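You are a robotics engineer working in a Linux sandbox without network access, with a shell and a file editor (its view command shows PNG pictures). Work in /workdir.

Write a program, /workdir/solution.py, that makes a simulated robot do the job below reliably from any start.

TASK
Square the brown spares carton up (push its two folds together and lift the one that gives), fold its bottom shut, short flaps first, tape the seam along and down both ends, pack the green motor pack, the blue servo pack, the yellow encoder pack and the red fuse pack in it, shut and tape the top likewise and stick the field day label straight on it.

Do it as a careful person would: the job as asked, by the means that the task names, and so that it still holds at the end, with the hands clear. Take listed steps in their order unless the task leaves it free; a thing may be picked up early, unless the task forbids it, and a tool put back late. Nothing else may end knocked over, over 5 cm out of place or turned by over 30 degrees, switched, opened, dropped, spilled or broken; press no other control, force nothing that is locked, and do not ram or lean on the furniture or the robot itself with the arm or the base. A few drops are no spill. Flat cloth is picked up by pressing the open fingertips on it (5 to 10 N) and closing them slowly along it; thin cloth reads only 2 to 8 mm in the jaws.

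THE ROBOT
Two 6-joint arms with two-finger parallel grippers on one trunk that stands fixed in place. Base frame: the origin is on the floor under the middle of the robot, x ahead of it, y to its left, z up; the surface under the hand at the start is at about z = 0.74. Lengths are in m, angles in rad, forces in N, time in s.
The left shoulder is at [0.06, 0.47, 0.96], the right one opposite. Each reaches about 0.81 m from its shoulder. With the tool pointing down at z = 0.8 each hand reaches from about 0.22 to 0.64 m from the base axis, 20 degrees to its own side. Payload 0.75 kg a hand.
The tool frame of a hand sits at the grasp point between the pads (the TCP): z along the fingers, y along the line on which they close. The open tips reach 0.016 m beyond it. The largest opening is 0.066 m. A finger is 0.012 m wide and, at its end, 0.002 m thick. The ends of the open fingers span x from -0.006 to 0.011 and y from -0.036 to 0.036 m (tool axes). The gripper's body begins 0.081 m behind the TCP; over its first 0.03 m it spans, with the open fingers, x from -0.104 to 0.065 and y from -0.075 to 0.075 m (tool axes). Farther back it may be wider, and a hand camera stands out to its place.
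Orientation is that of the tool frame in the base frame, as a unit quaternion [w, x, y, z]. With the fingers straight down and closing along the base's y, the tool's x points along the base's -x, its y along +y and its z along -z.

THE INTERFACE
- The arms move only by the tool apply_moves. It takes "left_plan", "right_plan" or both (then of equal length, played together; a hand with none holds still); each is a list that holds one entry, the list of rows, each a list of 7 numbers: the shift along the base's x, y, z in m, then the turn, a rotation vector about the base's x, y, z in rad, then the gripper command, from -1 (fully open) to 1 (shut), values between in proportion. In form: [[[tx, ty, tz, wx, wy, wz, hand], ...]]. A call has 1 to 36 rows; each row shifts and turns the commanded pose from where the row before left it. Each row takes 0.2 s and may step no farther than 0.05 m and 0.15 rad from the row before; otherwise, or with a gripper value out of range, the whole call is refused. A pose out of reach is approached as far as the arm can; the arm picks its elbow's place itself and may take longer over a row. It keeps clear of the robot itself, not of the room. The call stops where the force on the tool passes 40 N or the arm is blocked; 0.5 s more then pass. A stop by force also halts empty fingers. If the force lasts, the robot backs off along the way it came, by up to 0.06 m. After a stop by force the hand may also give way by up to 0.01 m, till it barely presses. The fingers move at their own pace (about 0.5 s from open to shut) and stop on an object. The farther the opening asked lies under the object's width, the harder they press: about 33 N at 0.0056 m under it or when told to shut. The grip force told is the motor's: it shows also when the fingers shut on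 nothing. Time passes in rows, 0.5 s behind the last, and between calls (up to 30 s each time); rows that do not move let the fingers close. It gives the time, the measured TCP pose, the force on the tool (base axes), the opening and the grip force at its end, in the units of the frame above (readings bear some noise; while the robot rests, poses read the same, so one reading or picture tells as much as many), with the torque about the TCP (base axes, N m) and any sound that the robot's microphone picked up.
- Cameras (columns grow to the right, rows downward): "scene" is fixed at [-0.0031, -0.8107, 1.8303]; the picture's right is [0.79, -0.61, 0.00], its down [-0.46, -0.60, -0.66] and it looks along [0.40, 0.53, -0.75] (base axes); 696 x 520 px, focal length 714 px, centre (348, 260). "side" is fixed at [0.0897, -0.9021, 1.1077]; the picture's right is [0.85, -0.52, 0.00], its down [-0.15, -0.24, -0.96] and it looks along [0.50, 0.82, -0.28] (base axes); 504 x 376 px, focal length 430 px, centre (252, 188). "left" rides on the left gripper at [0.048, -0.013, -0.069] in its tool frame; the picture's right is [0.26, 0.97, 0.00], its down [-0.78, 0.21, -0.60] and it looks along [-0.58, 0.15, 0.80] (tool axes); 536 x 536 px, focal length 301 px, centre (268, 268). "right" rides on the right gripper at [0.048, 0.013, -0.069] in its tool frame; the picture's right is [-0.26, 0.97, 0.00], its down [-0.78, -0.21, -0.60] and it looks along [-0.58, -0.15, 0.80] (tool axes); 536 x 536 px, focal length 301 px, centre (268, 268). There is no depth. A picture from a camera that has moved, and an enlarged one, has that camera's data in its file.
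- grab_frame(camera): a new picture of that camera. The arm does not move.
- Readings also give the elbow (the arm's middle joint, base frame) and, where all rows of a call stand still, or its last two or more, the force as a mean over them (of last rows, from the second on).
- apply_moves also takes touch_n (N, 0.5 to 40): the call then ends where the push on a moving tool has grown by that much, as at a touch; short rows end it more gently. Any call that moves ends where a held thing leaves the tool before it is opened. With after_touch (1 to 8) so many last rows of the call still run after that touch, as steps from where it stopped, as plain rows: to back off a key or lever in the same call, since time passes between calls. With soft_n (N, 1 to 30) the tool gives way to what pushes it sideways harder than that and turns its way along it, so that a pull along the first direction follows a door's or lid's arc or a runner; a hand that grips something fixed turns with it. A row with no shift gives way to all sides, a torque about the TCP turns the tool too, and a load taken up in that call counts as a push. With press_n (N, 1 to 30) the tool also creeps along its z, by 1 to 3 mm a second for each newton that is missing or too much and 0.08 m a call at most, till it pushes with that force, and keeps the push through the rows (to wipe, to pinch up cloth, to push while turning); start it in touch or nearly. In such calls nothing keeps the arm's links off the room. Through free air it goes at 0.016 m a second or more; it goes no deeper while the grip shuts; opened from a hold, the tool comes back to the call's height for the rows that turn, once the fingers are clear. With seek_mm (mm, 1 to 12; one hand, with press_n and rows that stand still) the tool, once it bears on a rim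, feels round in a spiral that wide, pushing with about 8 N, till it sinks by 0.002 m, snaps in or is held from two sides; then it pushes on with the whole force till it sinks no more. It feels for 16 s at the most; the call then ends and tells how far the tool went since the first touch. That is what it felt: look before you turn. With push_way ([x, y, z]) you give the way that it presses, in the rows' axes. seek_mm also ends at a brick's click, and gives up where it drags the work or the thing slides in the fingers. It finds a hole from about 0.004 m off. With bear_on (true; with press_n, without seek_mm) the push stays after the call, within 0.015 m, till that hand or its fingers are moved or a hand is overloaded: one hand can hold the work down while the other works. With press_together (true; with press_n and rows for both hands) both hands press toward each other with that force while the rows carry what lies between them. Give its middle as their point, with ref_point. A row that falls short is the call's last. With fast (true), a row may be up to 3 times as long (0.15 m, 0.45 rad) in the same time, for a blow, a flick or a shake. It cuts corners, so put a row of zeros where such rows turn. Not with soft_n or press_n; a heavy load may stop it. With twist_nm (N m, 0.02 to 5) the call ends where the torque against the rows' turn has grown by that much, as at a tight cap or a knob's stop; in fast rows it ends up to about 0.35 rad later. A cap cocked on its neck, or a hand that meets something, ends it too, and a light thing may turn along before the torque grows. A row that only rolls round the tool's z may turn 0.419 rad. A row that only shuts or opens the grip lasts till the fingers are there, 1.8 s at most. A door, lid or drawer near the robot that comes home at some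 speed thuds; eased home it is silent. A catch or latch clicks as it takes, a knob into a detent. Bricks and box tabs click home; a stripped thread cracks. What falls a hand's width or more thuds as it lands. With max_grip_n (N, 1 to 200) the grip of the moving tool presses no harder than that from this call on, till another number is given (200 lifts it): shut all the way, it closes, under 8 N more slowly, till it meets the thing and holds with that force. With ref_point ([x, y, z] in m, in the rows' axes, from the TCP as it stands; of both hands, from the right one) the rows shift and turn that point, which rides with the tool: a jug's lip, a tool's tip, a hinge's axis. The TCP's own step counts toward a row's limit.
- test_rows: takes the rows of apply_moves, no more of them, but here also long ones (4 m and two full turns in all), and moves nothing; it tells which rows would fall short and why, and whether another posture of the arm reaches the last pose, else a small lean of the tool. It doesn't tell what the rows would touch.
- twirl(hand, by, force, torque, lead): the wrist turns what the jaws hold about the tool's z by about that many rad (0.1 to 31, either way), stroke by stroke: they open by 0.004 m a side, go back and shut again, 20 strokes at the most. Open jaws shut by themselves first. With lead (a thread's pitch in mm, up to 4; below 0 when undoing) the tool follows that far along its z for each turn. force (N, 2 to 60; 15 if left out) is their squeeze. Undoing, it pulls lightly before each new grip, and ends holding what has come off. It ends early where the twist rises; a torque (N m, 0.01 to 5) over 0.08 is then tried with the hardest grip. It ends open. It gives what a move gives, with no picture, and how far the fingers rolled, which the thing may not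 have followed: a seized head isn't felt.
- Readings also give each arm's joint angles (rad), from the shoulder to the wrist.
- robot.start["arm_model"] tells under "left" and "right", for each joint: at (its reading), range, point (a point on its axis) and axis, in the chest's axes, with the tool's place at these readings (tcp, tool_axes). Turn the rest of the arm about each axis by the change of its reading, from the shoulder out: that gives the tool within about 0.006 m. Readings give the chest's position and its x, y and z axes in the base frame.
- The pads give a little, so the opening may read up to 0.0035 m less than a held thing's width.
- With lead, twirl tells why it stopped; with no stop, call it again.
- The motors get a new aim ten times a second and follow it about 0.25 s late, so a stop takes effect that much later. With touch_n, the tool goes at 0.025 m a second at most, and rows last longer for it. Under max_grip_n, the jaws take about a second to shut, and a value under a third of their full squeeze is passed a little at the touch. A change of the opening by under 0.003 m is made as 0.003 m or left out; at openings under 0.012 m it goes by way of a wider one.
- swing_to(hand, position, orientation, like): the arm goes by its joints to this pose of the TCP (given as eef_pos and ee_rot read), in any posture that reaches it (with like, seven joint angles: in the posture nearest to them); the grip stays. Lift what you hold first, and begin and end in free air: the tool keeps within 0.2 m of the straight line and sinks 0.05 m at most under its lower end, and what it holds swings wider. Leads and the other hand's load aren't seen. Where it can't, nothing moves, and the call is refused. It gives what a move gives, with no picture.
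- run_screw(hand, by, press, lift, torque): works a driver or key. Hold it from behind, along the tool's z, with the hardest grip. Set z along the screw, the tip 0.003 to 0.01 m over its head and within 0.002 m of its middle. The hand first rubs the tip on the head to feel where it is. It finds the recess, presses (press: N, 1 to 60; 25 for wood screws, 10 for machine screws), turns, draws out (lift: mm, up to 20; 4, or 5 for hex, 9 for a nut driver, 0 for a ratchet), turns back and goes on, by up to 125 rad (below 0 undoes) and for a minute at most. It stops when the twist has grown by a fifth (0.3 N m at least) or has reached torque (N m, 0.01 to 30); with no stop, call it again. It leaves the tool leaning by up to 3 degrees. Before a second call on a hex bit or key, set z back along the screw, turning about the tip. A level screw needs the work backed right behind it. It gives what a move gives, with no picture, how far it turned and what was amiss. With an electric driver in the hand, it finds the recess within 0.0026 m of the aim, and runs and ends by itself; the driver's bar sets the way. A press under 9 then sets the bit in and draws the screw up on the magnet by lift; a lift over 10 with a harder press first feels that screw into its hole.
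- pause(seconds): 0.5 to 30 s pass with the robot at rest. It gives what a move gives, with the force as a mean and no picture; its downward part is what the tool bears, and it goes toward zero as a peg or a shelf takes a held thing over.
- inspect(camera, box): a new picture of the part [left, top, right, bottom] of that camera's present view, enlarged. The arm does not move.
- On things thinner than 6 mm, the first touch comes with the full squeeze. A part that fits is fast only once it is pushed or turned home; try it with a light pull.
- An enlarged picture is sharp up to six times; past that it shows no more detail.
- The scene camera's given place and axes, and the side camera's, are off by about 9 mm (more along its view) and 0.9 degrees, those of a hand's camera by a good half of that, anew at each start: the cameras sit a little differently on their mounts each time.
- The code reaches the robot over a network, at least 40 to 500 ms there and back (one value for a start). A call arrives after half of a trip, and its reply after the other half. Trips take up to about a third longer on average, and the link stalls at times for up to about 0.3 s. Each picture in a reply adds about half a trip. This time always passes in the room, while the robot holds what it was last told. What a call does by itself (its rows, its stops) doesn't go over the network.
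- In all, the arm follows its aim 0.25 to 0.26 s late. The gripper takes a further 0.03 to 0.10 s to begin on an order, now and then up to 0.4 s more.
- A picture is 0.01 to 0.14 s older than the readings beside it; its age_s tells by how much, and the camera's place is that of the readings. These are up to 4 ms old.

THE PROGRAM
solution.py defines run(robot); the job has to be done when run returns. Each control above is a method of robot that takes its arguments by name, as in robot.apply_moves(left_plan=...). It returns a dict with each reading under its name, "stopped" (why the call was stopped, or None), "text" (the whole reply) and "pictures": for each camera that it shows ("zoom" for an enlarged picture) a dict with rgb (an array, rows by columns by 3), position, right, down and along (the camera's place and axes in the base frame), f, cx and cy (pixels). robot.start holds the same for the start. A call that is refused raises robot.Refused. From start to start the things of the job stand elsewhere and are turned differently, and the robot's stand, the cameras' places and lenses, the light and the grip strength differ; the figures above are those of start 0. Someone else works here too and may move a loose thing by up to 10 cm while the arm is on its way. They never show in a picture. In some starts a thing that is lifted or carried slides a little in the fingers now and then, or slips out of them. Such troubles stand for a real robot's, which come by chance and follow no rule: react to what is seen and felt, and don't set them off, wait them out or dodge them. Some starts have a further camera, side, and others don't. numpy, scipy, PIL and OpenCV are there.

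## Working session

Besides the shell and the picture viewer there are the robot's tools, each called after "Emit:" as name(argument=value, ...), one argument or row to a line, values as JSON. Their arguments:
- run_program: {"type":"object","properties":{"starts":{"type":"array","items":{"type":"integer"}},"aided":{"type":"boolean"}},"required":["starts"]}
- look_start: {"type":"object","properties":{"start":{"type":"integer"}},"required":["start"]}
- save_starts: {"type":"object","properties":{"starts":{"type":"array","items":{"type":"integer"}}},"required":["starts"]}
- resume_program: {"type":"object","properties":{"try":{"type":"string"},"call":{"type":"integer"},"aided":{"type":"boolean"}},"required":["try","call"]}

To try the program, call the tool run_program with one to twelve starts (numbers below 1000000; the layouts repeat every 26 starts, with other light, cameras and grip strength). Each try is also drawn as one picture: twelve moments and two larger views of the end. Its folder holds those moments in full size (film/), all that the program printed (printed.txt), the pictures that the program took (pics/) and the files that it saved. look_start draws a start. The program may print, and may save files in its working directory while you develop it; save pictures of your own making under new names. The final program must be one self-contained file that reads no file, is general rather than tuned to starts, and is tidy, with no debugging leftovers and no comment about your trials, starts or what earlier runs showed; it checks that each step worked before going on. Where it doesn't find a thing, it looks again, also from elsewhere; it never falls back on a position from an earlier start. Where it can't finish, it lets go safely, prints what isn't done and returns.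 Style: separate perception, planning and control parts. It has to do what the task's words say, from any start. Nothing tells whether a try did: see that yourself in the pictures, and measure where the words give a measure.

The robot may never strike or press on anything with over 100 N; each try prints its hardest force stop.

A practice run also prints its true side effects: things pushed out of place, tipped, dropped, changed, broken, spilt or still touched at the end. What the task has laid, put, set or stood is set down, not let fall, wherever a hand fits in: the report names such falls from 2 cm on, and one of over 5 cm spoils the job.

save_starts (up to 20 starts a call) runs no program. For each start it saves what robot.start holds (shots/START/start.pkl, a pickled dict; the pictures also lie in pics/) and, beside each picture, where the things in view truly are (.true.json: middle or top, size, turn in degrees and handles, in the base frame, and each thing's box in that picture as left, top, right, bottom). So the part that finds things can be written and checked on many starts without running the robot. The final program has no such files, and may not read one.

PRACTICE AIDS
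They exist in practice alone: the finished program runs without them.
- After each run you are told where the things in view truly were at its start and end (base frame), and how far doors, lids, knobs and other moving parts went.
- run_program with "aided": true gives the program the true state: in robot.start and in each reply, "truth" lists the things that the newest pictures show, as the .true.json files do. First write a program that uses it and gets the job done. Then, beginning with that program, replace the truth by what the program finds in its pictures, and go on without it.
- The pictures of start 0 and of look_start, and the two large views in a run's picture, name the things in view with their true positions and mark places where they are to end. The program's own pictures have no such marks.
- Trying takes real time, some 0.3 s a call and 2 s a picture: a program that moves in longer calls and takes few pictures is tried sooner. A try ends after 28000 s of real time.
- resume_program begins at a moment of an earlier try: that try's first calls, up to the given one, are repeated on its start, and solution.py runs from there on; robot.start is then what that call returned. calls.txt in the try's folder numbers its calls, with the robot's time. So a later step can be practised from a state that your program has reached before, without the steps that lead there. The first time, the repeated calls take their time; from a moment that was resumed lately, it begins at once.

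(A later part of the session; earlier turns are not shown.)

```bash
cd /workdir && cat src/e_moves.py
```

```text
# ======================================================================
# Planning: the paths on which the hands work on the things. Angles given as plain numbers are in degrees.
# ======================================================================

MAX_GAP = 0.066
TIP = vec(0.0025, 0, 0.016)  # the point between the fingertips, in the tool frame
CAMERA, CAMERA_AIM = vec(0.048, 0, -0.069), 31  # where a hand's camera sits, and how far off the tool's z it sees best


def tip_at(R, point):
    return Pose(point - R @ TIP, R)


def lean(toward, tilt):
    """The tool's axes when it leans back from upright toward a direction; the jaws close across that direction."""
    way, c, s = heading(bearing(toward)), math.cos(rad(tilt)), math.sin(rad(tilt))
    return axes_zx(-s * way - c * Z, c * way - s * Z)


def watching(target, toward, distance, slant):
    """The pose from which a hand's camera looks at a target, standing off toward a direction."""
    eye = target - distance * lean(toward, slant)[:, 2]
    R = lean(toward, slant - CAMERA_AIM)
    return Pose(eye - R @ CAMERA, R)


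# For the left hand (the right one mirrors it): its place, the point of the table that it points at, and its roll.
SURVEY = (((0.36, 0.34, 1.08), (0.38, 0.33), 0), ((0.25, 0.35, 1.05), (0.45, 0.3), -30),
          ((0.3, 0.2, 1.15), (0.58, 0), 0), ((0.36, 0.14, 1.12), (0.42, -0.12), 0),
          ((0.4, 0.18, 1.1), (0.4, 0.14), 0), ((0.5, 0.22, 0.98), (0.56, 0.08), 0),
          ((0.5, 0.32, 1.0), (0.42, 0.12), -70), ((0.42, 0.12, 0.95), (0.44, 0.05), -110),
          ((0.34, 0.13, 0.97), (0.5, 0.16), -60), ((0.28, 0.28, 0.96), (0.44, 0.15), 70),
          ((0.44, 0.15, 1.0), (0.38, 0.1), 100), ((0.46, 0.4, 1.04), (0.45, 0.2), 120),
          ((0.36, 0.55, 1.08), (0.44, 0.58), 20), ((0.45, 0.58, 1.06), (0.45, 0.6), -60))


def surveying(side, shoulder):
    """Poses from which a hand's camera sees the table from many sides; the two hands keep out of each other's way."""
    poses, mirror = [], vec(1, SIGN[side], 1)
    for place, target, roll in SURVEY[::SIGN[side]]:
        way = mirror * (vec(*target, TABLE) - place)
        poses.append(Pose(mirror * place, turn(way, SIGN[side] * rad(roll))
                          @ axes_zx(way, (shoulder - mirror * place) * (1, 1, 0))))
    return poses


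def dragging(start, goal, spot, shoulder, tilt, force=6):
    """Fingertips pressed on a spot of the flat carton take it from one place to another."""
    frames = [start.middle.toward(goal.middle, k) for k in np.linspace(0, 1, 5)]
    toward = frames[2].inv()(shoulder) - spot
    poses = [frame * tip_at(lean(toward, tilt), spot + Z * 0.009) for frame in frames]
    pulls = [0.5 * force * unit(b.p - a.p + 1e-6) for a, b in zip(poses, poses[1:])]
    return ([poses[0].shifted(Z * 0.09), poses[0].shifted(Z * 0.012), poses[0].pushing(-Z * force)]
            + [pose.pushing(pull - Z * force) for pose, pull in zip(poses[1:], pulls)]
            + [poses[-1].shifted(Z * 0.012), poses[-1].shifted(Z * 0.09)])


def at_fold(frame, side, x, z, tilt=40, inward=0.0, down=0.0):
    """Shut fingers that point at one of the lying carton's two outer folds."""
    way = SIGN[side] * frame.R[:, 0]
    R = axes_zy(way * math.tan(rad(tilt)) - Z, -frame.R[:, 0])
    return tip_at(R, frame((x, 0, z))).pushing(inward * way - down * Z)


def at_rising_fold(frame, angle, inward=0.0, down=0.0, outside=0.0, above=0.0):
    x, z = vec(LONG / 2 + outside, 0.002 + above) + SHORT * heading(rad(angle))[:2]
    return at_fold(frame, "right", x, z, 40 - 0.3 * min(angle, 60), inward, down)


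FOLD_PUSH = {2: 18, 8: 18, 15: 17, 30: 12, 50: 7, 70: 4, 90: 3}  # the force with which the fold is pushed at each angle
OVERBEND = (100, 112, 125, 134)
STOP_AT_FOLD = -LONG / 2 - 0.006  # where the left fingers stand, for the carton to be pushed against
BESIDE_FOLDS = {"left": -LONG / 2 - 0.022, "right": LONG / 2 + SHORT + 0.022}


def squaring(frame):
    """The outline of both hands' moves in squaring the carton up."""
    paths = {side: [at_fold(frame, side, x, z) for z in (0.1, 0.004)] for side, x in BESIDE_FOLDS.items()}
    paths["left"] += [at_fold(frame, "left", STOP_AT_FOLD, 0.004)] + leaving_fold(frame)
    paths["right"] += [at_rising_fold(frame, angle) for angle in (2, 30, 60, 90) + OVERBEND]
    return paths


def leaving_fold(frame):
    return [at_fold(frame, "left", -0.13, 0.035), at_fold(frame, "left", -0.26, 0.14)]


def clamp_axis(carton):
    """The line on which both hands hold the carton between them: the y axis of this frame."""
    if isinstance(carton, Sleeve):
        return carton.middle * flat_pose(0, 0, carton.rise[2] / 2 + BOARD, math.pi / 2)
    return carton.frame.shifted(Z * (0.095 if carton.inverted else 0.084))


def fork(side, axis, roll, out=0.0, force=0.0, tilt=13):
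    """Parted fingertips on one end of the carton; the y axis of the frame runs from hand to hand."""
    way = SIGN[side] * axis.R[:, 1]
    R = turn(axis.R[:, 1], rad(roll)) @ lean(way, 90 - tilt * math.cos(rad(roll)))
    return tip_at(R, axis.p + way * (END + out)).pushing(-force * way)


def carrying(side, start, goal, first, roll, tilt, over, force):
    """One hand's part in moving the carton between both hands, rolling it over on the way or else sliding it."""
    def pose(axis, done, out=0.0, push=0.0, up=0.0):
        return fork(side, axis.shifted(Z * up), first + done * roll, out, push, tilt)

    ends = [Pose((*end.p[:2], TABLE + 0.16), end.R) if roll else end for end in (start, goal)]
    return ([pose(start, 0, 0.04, up=over), pose(start, 0, 0.022, up=0.01), pose(start, 0, 0.003), pose(start, 0, 0, force)]
            + [pose(ends[0].toward(ends[1], k), k, 0, force) for k in np.linspace(0, 1, 9)]
            + [pose(goal, 1, 0, force, -0.002), pose(goal, 1, 0.022, up=0.01), pose(goal, 1, 0.04, up=over)])


def on_flap(carton, way, angle, radius, off, shift=0.0):
    """A point by the flap that hinges toward a direction: so far from the hinge and off its outer face; and its normal."""
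    short = abs(way @ carton.frame.R[:, 1]) > 0.5
    hinge = carton.frame((0, shift, carton.hinge - INSET * short)) + way * ((END if short else SIDE) - BOARD / 2)
    c, s = math.cos(rad(angle)), math.sin(rad(angle))
    normal = c * way + s * Z
    return hinge + radius * (c * Z - s * way) + off * normal, normal


# The paths on the flaps have two poses on the way in and three on the way out. The hand leans by so much more than usual.


def folding_short(carton, side, more):
    """Bends a short flap far into the carton, so that it stays down. The hand rights itself to clear the hinge.

    The light carton follows fingertips that slide on it. So they keep to one spot near the flap's edge till it is level,
    and then take a new one nearer the hinge.
    """
    way = SIGN[side] * carton.frame.R[:, 1]

    def pose(angle, radius, force=0.0):
        point, normal = on_flap(carton, way, angle, radius, 0.005)
        return tip_at(lean(way, np.interp(angle, (100, 150), (31, 15)) + more), point).pushing(-force * normal)

    start = pose(min(math.degrees(carton.flaps[SIDES.index(side)]), 0) - 20, 0.06)
    return ([start.shifted(Z * 0.08), start]
            + [pose(angle, 0.06, min(angle / 4, 4)) for angle in np.linspace(0, 90, 7)]
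            + [pose(65, 0.06), pose(45, 0.06), pose(45, 0.036)]
            + [pose(angle, 0.036, 7) for angle in np.linspace(66, 156, 7)]
            + [pose(100, 0.036), pose(55, 0.036), pose(55, 0.036).shifted(Z * 0.09)])


def folding_long(carton, side, more):
    """Folds a long flap down: the left hand the far one, the right hand the near one.

    The leaning fingers cross, so that they meet the flaps' edges right opposite each other and don't turn the carton.
    """
    way = SIGN[side] * carton.frame.R[:, 0]
    R = lean(SIGN[side] * carton.frame.R[:, 1], 45 + 10 * SIGN[side] + more)
    first = min(math.degrees(carton.flaps[2 + SIDES.index(side)]), 0) - 8

    def pose(angle, force=0.0):
        edge, _ = on_flap(carton, way, angle, FLAP, 0, 0.05 - SIGN[side] * CROSS)
        c, s = math.cos(rad(max(angle, 0))), math.sin(rad(max(angle, 0)))
        return tip_at(R, edge + (0.021 * s + 0.01 * c) * way + (0.006 * s - 0.021 * c) * Z).pushing(
            -force * (c * way + s * Z))

    start = pose(first).shifted(way * 0.014)
    return ([start.shifted(Z * 0.07), start]
            + [pose(angle, np.interp(angle - first, (0, 45), (1, 6))) for angle in np.linspace(first, 90, 10)]
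            + [pose(70), pose(30), pose(30).shifted(Z * 0.06)])


CROSS = 0.018


def spread_angle(carton):
    """How far the long flaps are bent outward: for a hand to fit between them, and at the top to reach into the carton."""
    return 36 if carton.inverted else 85


def spreading(carton, side, more):
    """Bends a long flap outward. The hand keeps high till it is past the short flap."""
    way, widest = SIGN[side] * carton.frame.R[:, 0], spread_angle(carton)

    def pose(angle, force=0.0):
        point, normal = on_flap(carton, way, -angle, np.interp(angle, (0, 35, 70), (0.056, 0.064, 0.056)), -0.004,
                                0.065 - SIGN[side] * 0.011)
        tilt = np.interp(angle, (20, 70), (39, 49)) if side == "left" else 25
        return tip_at(lean(SIGN[side] * carton.frame.R[:, 1], tilt + more), point).pushing(force * normal)

    start, end = pose(-max(math.degrees(carton.flaps[2 + SIDES.index(side)]), 0)).shifted(-way * 0.015), pose(widest / 2 - 15)
    return ([start.shifted(Z * 0.07), start]
            + [pose(angle, np.interp(angle, (0, 25), (1.5, 6))) for angle in np.linspace(0, widest, 6)]
            + [pose(0.7 * widest), end, end.shifted(Z * 0.08)])


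def holding_flaps(carton):
    """The open left fingers press both long flaps flat."""
    pose = carton.frame * tip_at(lean(heading(rad(75)), 55), vec(0, 0.04, carton.top + 0.005))
    return [pose.shifted(Z * 0.12), pose.shifted(Z * 0.05), pose.pushing(-Z * 12)]


def holding_aside(carton):
    """The shut left fingers keep the far flap down, beside the tape's way."""
    pose = carton.frame * tip_at(lean(heading(rad(52)), 62), vec(0.05, 0.05, carton.top + 0.005))
    return [pose.shifted(Z * 0.035), pose.shifted(Z * 0.003), pose.pushing(-Z * 9)]


def gun_grip(tilt=31):
    """The right hand's pose in the gun's frame."""
    return Pose((-0.037, -0.018, -0.008), lean(-X, tilt))


def sagged(grip, times=1.0):
    """The grip once the lifted gun has sagged in the jaws."""
    return grip.toward(Pose((0.005, -0.002, 0.001), turn(Y, rad(6))).inv() * grip, times)


def fetching(pose):
    """The way down to the lying gun."""
    return [pose.shifted(Z * 0.17), pose.shifted(Z * 0.035), pose]


# The roller's way over the carton: its place along the seam and over the top, the gun's slope, and the forces with
# which it presses along the seam and down. The hand rests between these runs.
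NEAR, FAR = -END - ROLLER_RADIUS, END + ROLLER_RADIUS
TAPE_RUNS = {
    "come": ((NEAR - 0.03, 0.04, 62, 0, 0), (NEAR - 0.018, -0.053, 70, 0, 0)),
    "meet near end": ((NEAR, -0.053, 70, 5, 0),),
    "climb": ((NEAR, -0.015, 68, 5, 0), (NEAR, 0, 66, 3, -2), (NEAR + 0.004, 0.02, 63, 0, -2), (0.015 - END, 0.02, 60, 1, 0),
              (0.018 - END, ROLLER_RADIUS, 60, 0, 8), (-0.05, ROLLER_RADIUS, 60, 0, 8)),
    "run": ((0.04, ROLLER_RADIUS, 45, 0, 8), (0.098, ROLLER_RADIUS, 30, 0, 8)),
    "round": ((0.108, ROLLER_RADIUS, 25, 0, 4), (END + 0.003, 0.011, 25, 0, 1), (FAR + 0.007, 0.004, 25, 0, 0),
              (FAR + 0.007, -0.008, 25, 0, 0)),
    "meet far end": ((FAR, -0.008, 25, -4, 0),),
    "cut": ((FAR, -0.025, 26, -4, 0), (FAR, -0.05, 36, -4, 0), (FAR, -0.056, 55, -3, 0), (FAR + 0.01, -0.065, 55, 0, 0),
            (FAR + 0.025, -0.05, 55, 0, 0)),
    "leave": ((FAR + 0.028, 0.03, 55, 0, 0), (0.05, 0.07, 60, 0, 0), (-0.15, 0.06, 60, 0, 0))}


def taping(carton, grip, runs=TAPE_RUNS):
    """The right hand's path for these runs of a taping."""
    seam = carton.frame.R[:, 1]

    def pose(place, height, slope, forward, down):
        roller, (c, s, _) = carton.frame((0, place, carton.top + height)), heading(rad(slope))
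        R = axes_zx(-carton.frame.R[:, 0], -c * seam - s * Z)
        return (Pose(roller - R @ GUN_ROLLER, R) * grip).pushing(forward * seam - down * Z, roller)

    return [pose(*point) for run in runs for point in TAPE_RUNS[run]]


def pack_grip(size, tilt=8):
    """The hand's pose in a pack's frame: the jaws close along its y, and the hand leans toward its x."""
    return tip_at(lean(X, tilt), Z * (size[2] / 2 - 0.016))


# The packs go in two stacks in the middle of the carton, where the short flaps pass them. For each: how far its middle
# is from the seam, and how far it may be off along the seam.
LAYOUT = {"green": (0.029, 0.005), "blue": (0.031, 0.014), "yellow": (0.033, 0.01), "red": (0.036, 0.014)}


def stowed(carton, name, sizes):
    """A pack's frame as the hand lets go of it in the carton, and the block of the room that it then has to lie in.

    It goes on the lower stack. On the floor it lies along the seam and goes in tilted, for the hand to clear the wall;
    on top it lies across.
    """
    levels = {1: FLOOR, -1: FLOOR}
    for other in itertools.takewhile(name.__ne__, PACKS):
        levels[min(levels, key=levels.get)] += sizes[other][2]
    half, size, (across, play) = min(levels, key=levels.get), sizes[name], LAYOUT[name]
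    on_top = levels[half] > FLOOR
    lying = carton.frame * flat_pose(half * across, 0, levels[half] + size[2] / 2, rad(180 if on_top else -90))
    tilt = 0.0 if on_top else rad(10)
    return (lying.turned(turn(carton.frame.R[:, 1], -half * tilt)).shifted(Z * tilt * size[1] / 2),
            Block(lying, size + 2 * (vec(0.011, play, 0.006) if on_top else vec(play, 0.011, 0.006))))


def descent(pose, height=0.09):
    """The way down to a pose along the tool's own axis."""
    return [pose.shifted(-pose.R[:, 2] * height), pose.shifted(-pose.R[:, 2] * 0.03), pose]


def label_grip(pitch, flip, skew=0):
    """The hand's pose in the label's frame as it pinches the free end."""
    R = turn(Z, rad(skew)) @ axes_zx(vec(1, 0, -math.tan(rad(pitch))), flip * Y)
    return tip_at(R, vec(0.018 - LABEL[0] / 2, 0, -0.003))


def peeling(label, flip, skew):
    """Three poses to the label's free end, and three away with it."""
    pose = label * label_grip(20, flip, skew)
    back = -unit(pose.R[:, 2] * (1, 1, 0))
    return ([pose.shifted(0.05 * back + 0.1 * Z), pose.shifted(0.04 * back), pose]
            + [pose.shifted(label.R @ vec(-x, 0, z)) for x, z in ((0.03, 0.015), (0.08, 0.06), (0.08, 0.14))])


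def laying(place, flip, skew):
    """Four poses lower the hanging label so that its far end lands first; in three more the fingers draw off it."""
    R = label_grip(35, flip, skew).R

    def pose(height, back=0.0):
        return place * tip_at(R, vec(LABEL[0] / 2 - math.sqrt(0.075 ** 2 - min(height, 0.05) ** 2) - back, 0, height))

    return [pose(0.1), pose(0.055), pose(0.03), pose(0.004), pose(0.006, 0.02), pose(0.015, 0.05), pose(0.08, 0.09)]


def dabbing(place, x, tilt):
    """Parted fingertips press the label on, leaning toward its far end."""
    pose = place * tip_at(lean(X, tilt), X * x)
    return [pose.shifted(Z * 0.015), pose.pushing(-Z * 8), pose.shifted(Z * 0.015)]
```

```bash
cd /workdir && cat src/f_plan.py
```

```text
# ======================================================================
# Planning: room, reach and places. A margin of 1 is ample; under 0 a move can't be made.
# ======================================================================

SAFE_LEVEL = TABLE + 0.32
STAND = Block.spanning(Pose(), (-0.3, 0.17), (-0.7, 0.7), (0, 0.85))
GIVE = 0.004  # m by which a hand aims beyond its place for each newton that it exerts

# Balls (x, y, z, radius) that cover a shut finger and the rest of a hand, in the tool frame.
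FINGER_BALLS = np.array([(0.002, 0.001, 0.012, 0.004), (0, 0.005, -0.005, 0.008), (0, 0.01, -0.028, 0.015),
                         (0, 0.014, -0.055, 0.022)])
HAND_BALLS = np.array([(0, -0.055, -0.095, 0.022), (0, 0, -0.095, 0.03), (0, 0.055, -0.095, 0.022), (0, 0, -0.14, 0.04),
                       (0, 0, -0.2, 0.04), (0.05, 0, -0.08, 0.026), (-0.08, 0, -0.125, 0.03)])


def outline(*things):
    """Tiny balls all over things."""
    points = np.concatenate([block.surface() for thing in things for block in thing.blocks()])
    return np.column_stack([points, np.full(len(points), 0.001)])


def swept(balls, poses):
    return np.concatenate([np.column_stack([pose(balls[:, :3]), balls[:, 3]]) for pose in poses])


def apart(balls, others):
    distances = np.linalg.norm(balls[:, None, :3] - others[None, :, :3], axis=2)
    return float((distances - balls[:, 3:] - others[:, 3]).min())


def distance_from(block, balls):
    """How far a block is from the nearest of the balls."""
    return float((block.distance(balls[:, :3]) - balls[:, 3]).min())


def choose(options, margins, purpose):
    """Of (cost, option) pairs, the option whose least margin is best for its cost."""
    best, choice = -math.inf, None
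    for cost, option in sorted(options, key=lambda pair: pair[0]):
        least = 1.0
        if least - cost <= best:
            break
        for margin in margins(option):
            least = min(least, margin)
            if least <= max(0.0, best + cost):
                break
        else:
            best, choice = least - cost, option
    if choice is None:
        raise Trouble("there is no room or no reach to " + purpose)
    return choice


def places(xs, ys, yaws):
    """Frames on the table, on a grid given by (first, last, step) three times; the turn is in degrees."""
    ranges = [np.arange(first, last + step / 2, step) for first, last, step in (xs, ys, yaws)]
    return [flat_pose(x, y, TABLE, rad(yaw)) for x, y, yaw in itertools.product(*ranges)]


def effort(a, b):
    """The cost of moving a thing between two frames."""
    return norm((b.p - a.p)[:2]) + 0.2 * abs(wrap(b.yaw - a.yaw))


Move = collections.namedtuple("Move", "paths gap")  # each hand's waypoints, and the jaws' gap


class Grasp(collections.namedtuple("Grasp", "side block grip gap")):
    """A hand's move onto a pack; the grip is its pose in the frame of the pack's block."""

    @property
    def paths(self):
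        return {self.side: descent(self.block.pose * self.grip)}


class GunGrasp(collections.namedtuple("GunGrasp", "frame grip")):
    """The right hand's move onto the lying gun, whose frame this is."""

    side, gap = "right", 0.052

    @property
    def paths(self):
        return {"right": fetching(self.frame * self.grip)}


class Labelling(collections.namedtuple("Labelling", "side label flip skew place tilt")):
    """A hand's move onto the label, with its grip, the label's place on the carton and the other hand's lean there."""

    gap = 0.03

    @property
    def paths(self):
        return {self.side: peeling(self.label, self.flip, self.skew)}


class World:
    """What is known to stand where."""

    def __init__(self, edge, things, clutter_points):
        self.edge, self.things, self.clutter = edge, things, cKDTree(clutter_points)
        self.lifted = None  # the name of a thing that a hand has taken from its place
        self.packed = {}  # the blocks of the packs that are done with, in the carton's frame

    def but(self, name, thing):
        """The world as it would be with a thing elsewhere."""
        other = copy.copy(self)
        other.things = {**self.things, name: thing}
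        return other

    def clearance(self, balls, without=()):
        points = balls[:, :3]
        distance = self.clutter.query(points, distance_upper_bound=0.12)[0] - 0.004
        blocks = [block for name, thing in self.things.items() if name not in (*without, self.lifted)
                  for block in thing.blocks()]
        for block in blocks + [STAND]:
            distance = np.minimum(distance, block.distance(points))
        return float((distance - balls[:, 3]).min())

    def room_inside(self, balls):
        """The margin for reaching into the open carton. The fingers may brush its walls."""
        carton = self.things["carton"]
        body, *flaps = carton.blocks()
        shaft = Block(body.pose, body.size + (0.016, 0.016, 1))
        low = balls[balls[:, 2] < TABLE + carton.hinge]
        packs = [Block(carton.frame * block.pose, block.size) for block in self.packed.values()]
        return min([float(np.min(-shaft.distance(low[:, :3]) - low[:, 3], initial=1))]
                   + [distance_from(block, balls) + 0.012 for block in flaps]
                   + [distance_from(block, balls) + 0.009 for block in packs]) / 0.015

    def room(self, balls, without=()):
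        over_table = 1.0 if "table" in without else (balls[:, 2] - balls[:, 3] - TABLE).min() / 0.005
        return min(over_table, (self.clearance(balls, without) - 0.003) / 0.022)


class Planner:
    def __init__(self, models, world):
        self.models, self.world = models, world

    def with_carton(self, carton):
        return Planner(self.models, self.world.but("carton", carton))

    def balls(self, side, poses, gap, held=None):
        """Balls that cover a hand, what it holds (balls in the tool frame) and its forearm, at all these poses."""
        model, finger = self.models[side], FINGER_BALLS + (0, gap / 2, 0, 0)
        hand = np.concatenate([finger, finger * (1, -1, 1, 1), HAND_BALLS] + ([] if held is None else [held]))
        wrists = np.array([pose.p - model.hand * pose.R[:, 2] for pose in poses])
        elbows = model.elbows(wrists)
        forearm = np.concatenate([wrists + k * (elbows - wrists) for k in (0.2, 0.4, 0.6, 0.8, 1.0)])
        return np.concatenate([swept(hand, poses), np.column_stack([forearm, np.full(len(forearm), 0.035)])])

    def margins(self, move, without=(), held=None):
        for side, path in move.paths.items():
            yield self.models[side].rate(path)[0]
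        for side, path in move.paths.items():
            yield self.world.room(self.balls(side, along(path), move.gap, held), without)
            aims = [pose.shifted(GIVE * pose.load[:3]) for pose in path]
            yield distance_from(STAND, self.balls(side, aims, move.gap)) / 0.025

    def route(self, side, here, goal, gap, held, others):
        """Joint angles to pass through on a clear way to a goal; others are the balls of the other arm."""
        model = self.models[side]

        def retreats(q):
            """Postures higher up and nearer the shoulder, each as a list of one stop; and the empty list."""
            pose = model.chain(q)[0]
            rise, inward = max(SAFE_LEVEL - pose.p[2], 0), unit((model.shoulder - pose.p) * (1, 1, 0))
            tracks = [model.follow(along([pose, pose.shifted(up * Z + back * inward)]), q)
                      for up, back in ((rise / 2, 0.02), (rise, 0.04), (rise + 0.08, 0.08), (rise, 0.18))]
            return [[]] + [[tuple(track[-1])] for track in tracks
                           if track is not None and model.room(track) > 0.05 and (track[:, 4] * q[4]).min() > 0]

        @functools.cache
        def clearance(a, b):
            track = np.concatenate([np.linspace(c, d, 2 + int(np.abs(d - c).max() / 0.08))
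                                    for c, d in itertools.pairwise(model.stops(a, b))])
            balls = self.balls(side, [model.chain(q)[0] for q in track], gap, held)
            return min(self.world.clearance(balls), apart(balls, others) - 0.01, (balls[:, 2] - balls[:, 3]).min() - TABLE)

        here, goal, home = tuple(here), tuple(goal), tuple(model.solve(self.home(side))[0])
        ends = min(clearance(here, here), clearance(goal, goal))
        floor, ample = min(0.0, ends - 0.006), min(0.03, ends - 0.002)
        ways = [[here] + up + aside + over + [goal] for up in retreats(here) for aside in ([], [home]) for over in retreats(goal)]
        way = choose([(0.02 * len(way) + 0.02 * np.abs(np.diff(way, axis=0)).max(1).sum(), way) for way in ways],
                     lambda way: ((clearance(*leg) - floor) / (ample - floor) for leg in zip(way, way[1:])),
                     "move the %s hand" % side)
        return np.array(way[1:])

    def home(self, side):
        return Pose((0.33, SIGN[side] * 0.36, SAFE_LEVEL), lean(vec(-1, SIGN[side] * 0.4, 0), 10))

    def watch(self, side, target, distance, toward, slant):
        """A move to where a hand's camera sees a target well, from about this bearing, distance and slant."""
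        options = [(0.01 * abs(steeper) + 0.004 * abs(aside) + 2 * more,
                    Move({side: [watching(target, heading(toward + rad(aside)), distance + more, slant - steeper)]}, MAX_GAP))
                   for steeper in (20, 10, 0, -10, -20) for aside in (-30, 0, 30) for more in (0, 0.06, 0.15)]

        def margins(move):
            yield from self.margins(move)
            yield (self.world.clearance(self.balls(side, move.paths[side], MAX_GAP)) - 0.02) / 0.03

        return choose(options, margins, "look with the %s hand" % side)

    # ---- the flat carton

    def drag(self, start, goal):
        """The move that takes the flat carton to a goal: by the right hand alone where it needn't turn."""
        def paths(side, spots):
            shoulder = self.models[side].shoulder
            for spot in (vec(x, y, 0) for x, y in spots):
                ends = [start.middle(spot), goal.middle(spot)]
                reach = max(norm((end - shoulder)[:2]) for end in ends)
                if reach < 0.66 and min(end[0] for end in ends) > self.world.edge + 0.02:
                    path = dragging(start, goal, spot, shoulder, float(np.interp(reach, (0.57, 0.63), (5, 16))))
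                    yield spot, functools.cache(lambda path=path: min(
                        self.margins(Move({side: path}, 0.03), ("carton", *PACKS)))), path

        if abs(wrap(goal.frame.yaw - start.frame.yaw)) < rad(4):
            options = [(norm(spot), ([margin], {"right": path}))
                       for spot, margin, path in paths("right", itertools.product((-0.06, 0, 0.06), repeat=2))]
        else:
            spots = list(itertools.product((-0.165, -0.11, 0, 0.11, 0.165), (-0.105, 0, 0.105)))
            options = [(3 * (0.4 - norm(a - b)), ([left_margin, right_margin], {"left": left, "right": right}))
                       for (a, left_margin, left), (b, right_margin, right)
                       in itertools.product(paths("left", spots), paths("right", spots))
                       if norm(a - b) > 0.24 and min(l.p[1] - r.p[1] for l, r in zip(left, right)) > 0.1]
        return Move(choose(options, lambda option: (margin() for margin in option[0]), "drag the carton")[1], 0.03)

    def sliding_room(self, start, goal):
        balls = swept(outline(Sleeve.flat(0, 0, 0)) - (0, 0, TABLE, 0), along([start.middle, goal.middle], 0.02, 0.1))
        return self.world.room(balls, ("carton", "table", *PACKS))

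    def squaring_margins(self, frame):
        yield (frame.p[0] - self.world.edge - 0.075) / 0.03
        yield from self.margins(Move(squaring(frame), 0), ("carton", "table", *PACKS))
        leaning = [Sleeve(frame * Pose(-0.01 * X), rad(angle)) for angle in (22, 45, 68, 90, 112, 135)]
        yield self.world.room(outline(Sleeve(frame), *leaning), ("carton", "table", *PACKS))

    def squaring_place(self, flat):
        options = [(1.5 * effort(flat.middle, place), Sleeve.flat(*place.p[:2], place.yaw))
                   for place in places((0.34, 0.5, 0.02), (-0.32, -0.14, 0.02), (-100, -60, 5))]
        straight = [(cost - 0.1, Sleeve.flat(*option.middle.p[:2], flat.frame.yaw)) for cost, option in options
                    if abs(wrap(option.frame.yaw - flat.frame.yaw)) < rad(2.5)]
        return choose([(-0.3, flat)] + straight + options, lambda option: self.squaring_margins(option.frame),
                      "square the carton")

    def way(self, flat, goal):
        """The places through which the flat carton is dragged to a goal, turning it a part of the way at a time."""
        if goal is flat:
            return [flat]
        angle = wrap(goal.frame.yaw - flat.frame.yaw)
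        turns = math.ceil((abs(angle) - rad(4)) / rad(35))
        spots = [tuple(place.p[:2]) for place in places((0.32, 0.5, 0.02), (-0.32, -0.12, 0.02), (0, 0, 1))]
        first, last = (0, *flat.middle.p[:2]), (turns, *goal.middle.p[:2])

        @functools.cache
        def at(stop):
            lying = Sleeve.flat(*stop[1:], flat.frame.yaw + angle * stop[0] / max(turns, 1))
            return lying, min(1.0, (stop[1] - self.world.edge - 0.07) / 0.03, self.sliding_room(lying, lying))

        queue, reached = [(0.0, [first])], set()
        while queue:
            cost, stops = heapq.heappop(queue)
            stop = stops[-1]
            if stop in reached:
                continue
            if len(stops) > 1:
                (before, had), (lying, has) = at(stops[-2]), at(stop)
                if self.sliding_room(before, lying) < min(had, has, 0.3) - 0.1 or not self.can(self.drag, before, lying):
                    continue
            if stop == last:
                return [at(stop)[0] for stop in stops]
            reached.add(stop)
            onward = [(stop[0] + 1, *spot) for spot in spots + [last[1:]] if math.dist(spot, stop[1:]) < 0.07]
            for step in ([last] if stop[0] == turns else onward) + [(0, *spot) for spot in spots if stop == first]:
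                if step == last or at(step)[1] > 0.1:
                    heapq.heappush(queue, (cost + 0.25 - 0.1 * at(step)[1] + math.dist(step[1:], stop[1:]), stops + [step]))
        raise Trouble("there is no room to turn the flat carton")

    @staticmethod
    def can(plan, *arguments):
        try:
            plan(*arguments)
        except Trouble:
            return False
        return True

    # ---- the carton between both hands

    def carry(self, start, goal, rolls, without=()):
        """Both hands' move between two axes of the carton, with one of these rolls; and its margin."""
        def margins(paths):
            return self.margins(Move(paths, 0.045), ("carton", *without))

        def best(roll):
            styles = list(itertools.product((0, 20, -20, 40, -40), (13, 17), [0.17]) if roll else
                          itertools.product([0], (17, 35, 56), (0.17, 0.09)))
            force = 14 if self.world.packed else 8
            paths = {side: choose([(0.005 * abs(aside) - over + 0.17,
                                    carrying(side, start, goal, first + aside, roll, tilt, over, force))
                                   for first in (0, 180) for aside, tilt, over in styles],
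                                  lambda path: margins({side: path}), "carry the carton") for side in SIDES}
            return Move(paths, 0.045), min(margins(paths))

        return choose([(0.0, best(roll)) for roll in rolls if self.can(best, roll)], lambda option: option[1:],
                      "carry the carton")

    def on_flaps(self, bending, carton):
        """Both hands' move on two flaps."""
        return Move({side: choose([(0.03 * abs(more), bending(carton, side, more)) for more in (0, 2, 4, -7, -14)],
                                  lambda path: [2 * self.models[side].rate(path)[0]], "fold a flap") for side in SIDES},
                    0.04 if bending is folding_short else 0)

    def work_moves(self, carton):
        """All that the hands do at the standing carton: the moves, each with what is held in it."""
        yield Move({"left": holding_flaps(carton) + holding_aside(carton)}, MAX_GAP), None
        for grip in (gun_grip(), sagged(gun_grip(), 1.3)):
            yield Move({"right": taping(carton, grip)}, 0.02), swept(outline(Gun(Pose())), [grip.inv()])
        yield self.on_flaps(folding_short, carton), None
        yield self.on_flaps(spreading, carton), None
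        yield self.on_flaps(folding_long, carton.folded(0, 0, *[-STAY * spread_angle(carton)] * 2)), None
        if not carton.inverted:
            for name, size in PACKS.items():
                yield Move({"right": descent(stowed(carton, name, PACKS)[0] * pack_grip(size), 0.2)}, MAX_GAP), None

    def work_margins(self, frame):
        cartons = [Carton(frame, inverted, (0, 0, 0, 0)) for inverted in (True, False)]
        yield (cartons[1].pieces()[0][:, 0].min() - self.world.edge + 0.04) / 0.04
        yield self.world.room(outline(cartons[1].folded(0, 0, -90, -90)), ("carton", "table", *PACKS))
        try:
            for move, held in itertools.chain(*map(self.work_moves, cartons)):
                yield from self.margins(move, ("carton", "gun", *PACKS), held)
            yield self.carry(*map(clamp_axis, cartons), (180, -180), PACKS)[1] + 0.1
        except Trouble:
            yield -1.0

    def work_place(self):
        usual = flat_pose(0.42, -0.18, TABLE, rad(30))
        return choose([(effort(usual, place), place) for place in places((0.34, 0.48, 0.01), (-0.24, -0.12, 0.02),
                                                                        (10, 40, 5))],
                      self.work_margins, "work on the carton")

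    def traffic(self, way, work):
        """Low balls that cover what the carton and the hands sweep through in the whole job."""
        lying = way[-1]
        upright = Carton(work, False, np.radians((0, 0, -90, -90)))
        moves = [(self.drag(a, b), None) for a, b in zip(way, way[1:])] + [(Move(squaring(lying.frame), 0), None)]
        moves += [*self.work_moves(Carton(work, True, (0, 0, 0, 0))), *self.work_moves(upright.folded(0, 0, 0, 0))]
        for axis in [clamp_axis(upright)] + [clamp_axis(Sleeve(lying.frame * Pose(x * X), rad(90))) for x in (0, -0.04)]:
            moves.append((Move({side: [fork(side, axis, roll, 0.03) for roll in (0, 180)] for side in SIDES}, 0.045), None))
        balls = np.concatenate(
            [self.balls(side, along(path), move.gap, held) for move, held in moves for side, path in move.paths.items()]
            + [swept(outline(Sleeve.flat(0, 0, 0)) - (0, 0, TABLE, 0), along([flat.middle for flat in way], 0.02, 0.1)),
               outline(upright, *(Sleeve(lying.frame * Pose(x * X), rad(135)) for x in (0, -0.04)))])
        return balls[balls[:, 2] - balls[:, 3] < TABLE + 0.07]

    # ---- the packs

    @staticmethod
    def grasps(side, block, stowing=False, straight=False):
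        """A hand's ways to take a pack, with their costs. The jaws set the pack square to themselves."""
        slants = [(0, 0)] + [(9, 0), (-9, 0), (17, 0), (-17, 0), (0, 14), (0, -14)] * (not straight)
        for tilt, (sideways, askew), spun, play in itertools.product(
                (8, 0, 16) + (24, 32, 40) * (not stowing), slants, map(block.spun, range(4)), (0.026, 0.018, 0.011)):
            width, grip = spun.size[1] + 0.006 * bool(askew), pack_grip(spun.size, tilt)
            if width < 0.056 and not (stowing and spun.size[1] > spun.size[0]):
                gripped = spun.pose * Pose().turned(turn(Z, rad(askew)) @ turn(X, rad(sideways)), grip(TIP))
                yield (0.012 * abs(tilt - 8) + 0.03 * abs(sideways) + 0.02 * abs(askew)
                       + 20 * (0.026 - play + width - min(block.size[:2])),
                       Grasp(side, Block(gripped, spun.size), grip, min(width + play, MAX_GAP)))

    def grasp(self, name, side, block, stowing=False):
        """The best grasp of a pack: on the table, or in the carton to put it right."""
        carton = self.world.things["carton"]
        inside = isinstance(carton, Carton) and carton.holds(block)

        def margins(grasp):
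            yield from self.margins(grasp, (name,) + ("carton",) * inside)
            if inside:
                yield self.world.room_inside(self.balls(side, along(grasp.paths[side]), grasp.gap))

        return choose(self.grasps(side, block, stowing, stowing and not inside), margins, "take the %s pack" % name)

    def first_to_move(self, names):
        """Which of these packs is best moved first, and by which hand. The right one has to hand it over."""
        options = [(cost + 0.25 * (side == "right") - 0.1 * grasp.block.pose.p[1], (name, grasp)) for name in names
                   for side in SIDES for cost, grasp in self.grasps(side, self.world.things[name])]
        name, grasp = choose(options, lambda option: self.margins(option[1], option[:1]), "take a pack out of the way")
        return name, grasp.side

    def spot(self, name, grasp, suits, costs):
        """Where a grasped pack is best put down: a free place that suits."""
        shoulder = self.models[grasp.side].shoulder

        def margins(block):
            yield (block.corners()[:, 0].min() - self.world.edge) / 0.02
            yield (self.world.clearance(outline(block), (name,)) - 0.01) / 0.035
            yield from suits(block)
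            yield from self.margins(grasp._replace(block=block), (name,))

        return choose([(costs(place.p) + 0.002 * abs(aside),
                        standing_on(TABLE, grasp.block.size, *place.p[:2], bearing(shoulder - place.p) + rad(aside)))
                       for place in places((0.28, 0.58, 0.02), (-0.12, 0.46, 0.02), (0, 0, 1))
                       for aside in (0, 45, -45, 90, -90)], margins, "put the %s pack down" % name)

    def handing_over(self, name, grasp):
        """Where a grasped pack is put down for the other hand to take it."""
        taker = OTHER[grasp.side]

        def suits(block):
            yield (0.64 - norm((block.pose.p - self.models[taker].shoulder)[:2])) / 0.04
            yield max(min(self.margins(Grasp(taker, spun, pack_grip(spun.size), MAX_GAP), (name,)))
                      for spun in map(block.spun, range(4)) if spun.size[1] <= spun.size[0])

        return self.spot(name, grasp, suits, lambda point: norm(point[:2] - (0.36, 0.02)))

    def in_the_way(self, name, traffic, work):
        """Whether a pack lies in the traffic, or will be out of reach once the carton stands at its work place."""
        block, later = self.world.things[name], self.with_carton(Carton(work, False, np.radians((0, 0, -60, -60))))
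        return distance_from(block, traffic) < 0.01 or not (self.can(later.grasp, name, "left", block)
                                                            or self.can(later.grasp, name, "right", block, True))

    def parking(self, name, grasp, traffic):
        """Where the left hand puts a grasped pack to have it out of the traffic."""
        return self.spot(name, grasp, lambda spot: [(distance_from(spot, traffic) - 0.018) / 0.02],
                         lambda point: 1.5 * norm((point - grasp.block.pose.p)[:2]))

    # ---- the gun

    def gun_grasp(self):
        """A grasp of the gun with which the carton can be taped. The jaws set right a gun that lies a little askew."""
        frame, carton = self.world.things["gun"].frame, self.world.things["carton"]

        def margins(grasp):
            yield from self.margins(grasp, ("gun",))
            for times in (0, 1.3):
                yield self.models["right"].rate(taping(carton, sagged(grasp.grip, times)))[0]

        return choose([(0.01 * (31 - tilt) + 0.025 * abs(askew),
                        GunGrasp(frame.turned(turn(Z, rad(askew)), frame(gun_grip().p)), gun_grip(tilt)))
                       for tilt in (31, 27, 23, 19) for askew in (0, 7, -7, 14, -14)], margins, "take the tape gun")

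    def gun_return(self, frame, grip):
        """The move that lays the gun down where it was, or nearly so."""
        return choose([(0.03 * abs(askew), GunGrasp(frame.turned(turn(Z, rad(askew))), grip)) for askew in (0, 8, -8, 16, -16)],
                      lambda move: self.margins(move, ("gun", "table")), "lay the tape gun down")

    # ---- the label

    def labelling(self):
        """The best way to take the label and stick it on, and its margin."""
        carton, label = self.world.things["carton"], self.world.things["feeder"].frame

        def margins(way):
            dabs = dabbing(way.place, 0.031, way.tilt) + dabbing(way.place, -0.033, way.tilt)
            yield from self.margins(way, ("feeder",))
            yield from self.margins(Move({way.side: laying(way.place, way.flip, way.skew)}, 0.01), ("carton",))
            yield from self.margins(Move({OTHER[way.side]: dabs}, 0.03), ("carton",))

        places = {side: carton.frame * flat_pose(-0.032, 0, carton.top, -SIGN[side] * math.pi / 2) for side in SIDES}
        way = choose([(0.02 * abs(skew) + 0.005 * (tilt - 25), Labelling(side, label, flip, skew, places[side], tilt))
                      for side in SIDES for flip in (1, -1) for skew in (0, 15, -15, 30, -30) for tilt in (25, 40, 55)],
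                     margins, "take the label and stick it on")
        return way, min(margins(way)) - 0.02 * abs(way.skew)

    def labelling_place(self):
        """Where the shut carton has to stand for the label to be taken and stuck on."""
        carton = self.world.things["carton"]

        def margins(moved):
            if moved is not carton:
                yield (moved.pieces()[0][:, 0].min() - self.world.edge + 0.01) / 0.03
                frames = along([carton.frame, moved.frame])
                yield self.world.room(outline(*map(carton.moved, frames)), ("carton", "table")) + 0.2
            planner = self.with_carton(moved)
            yield planner.labelling()[1] if self.can(planner.labelling) else -1.0
            if moved is not carton:
                move = clamp_axis(carton), clamp_axis(moved), (0,)
                yield self.carry(*move)[1] if self.can(self.carry, *move) else -1.0

        return choose([(-0.5, carton)] + [(effort(carton.frame, place), carton.moved(place)) for place in
                                          places((0.33, 0.45, 0.03), (-0.34, 0.18, 0.04), (-15, 45, 15))],
                      margins, "take the label and stick it on")
```

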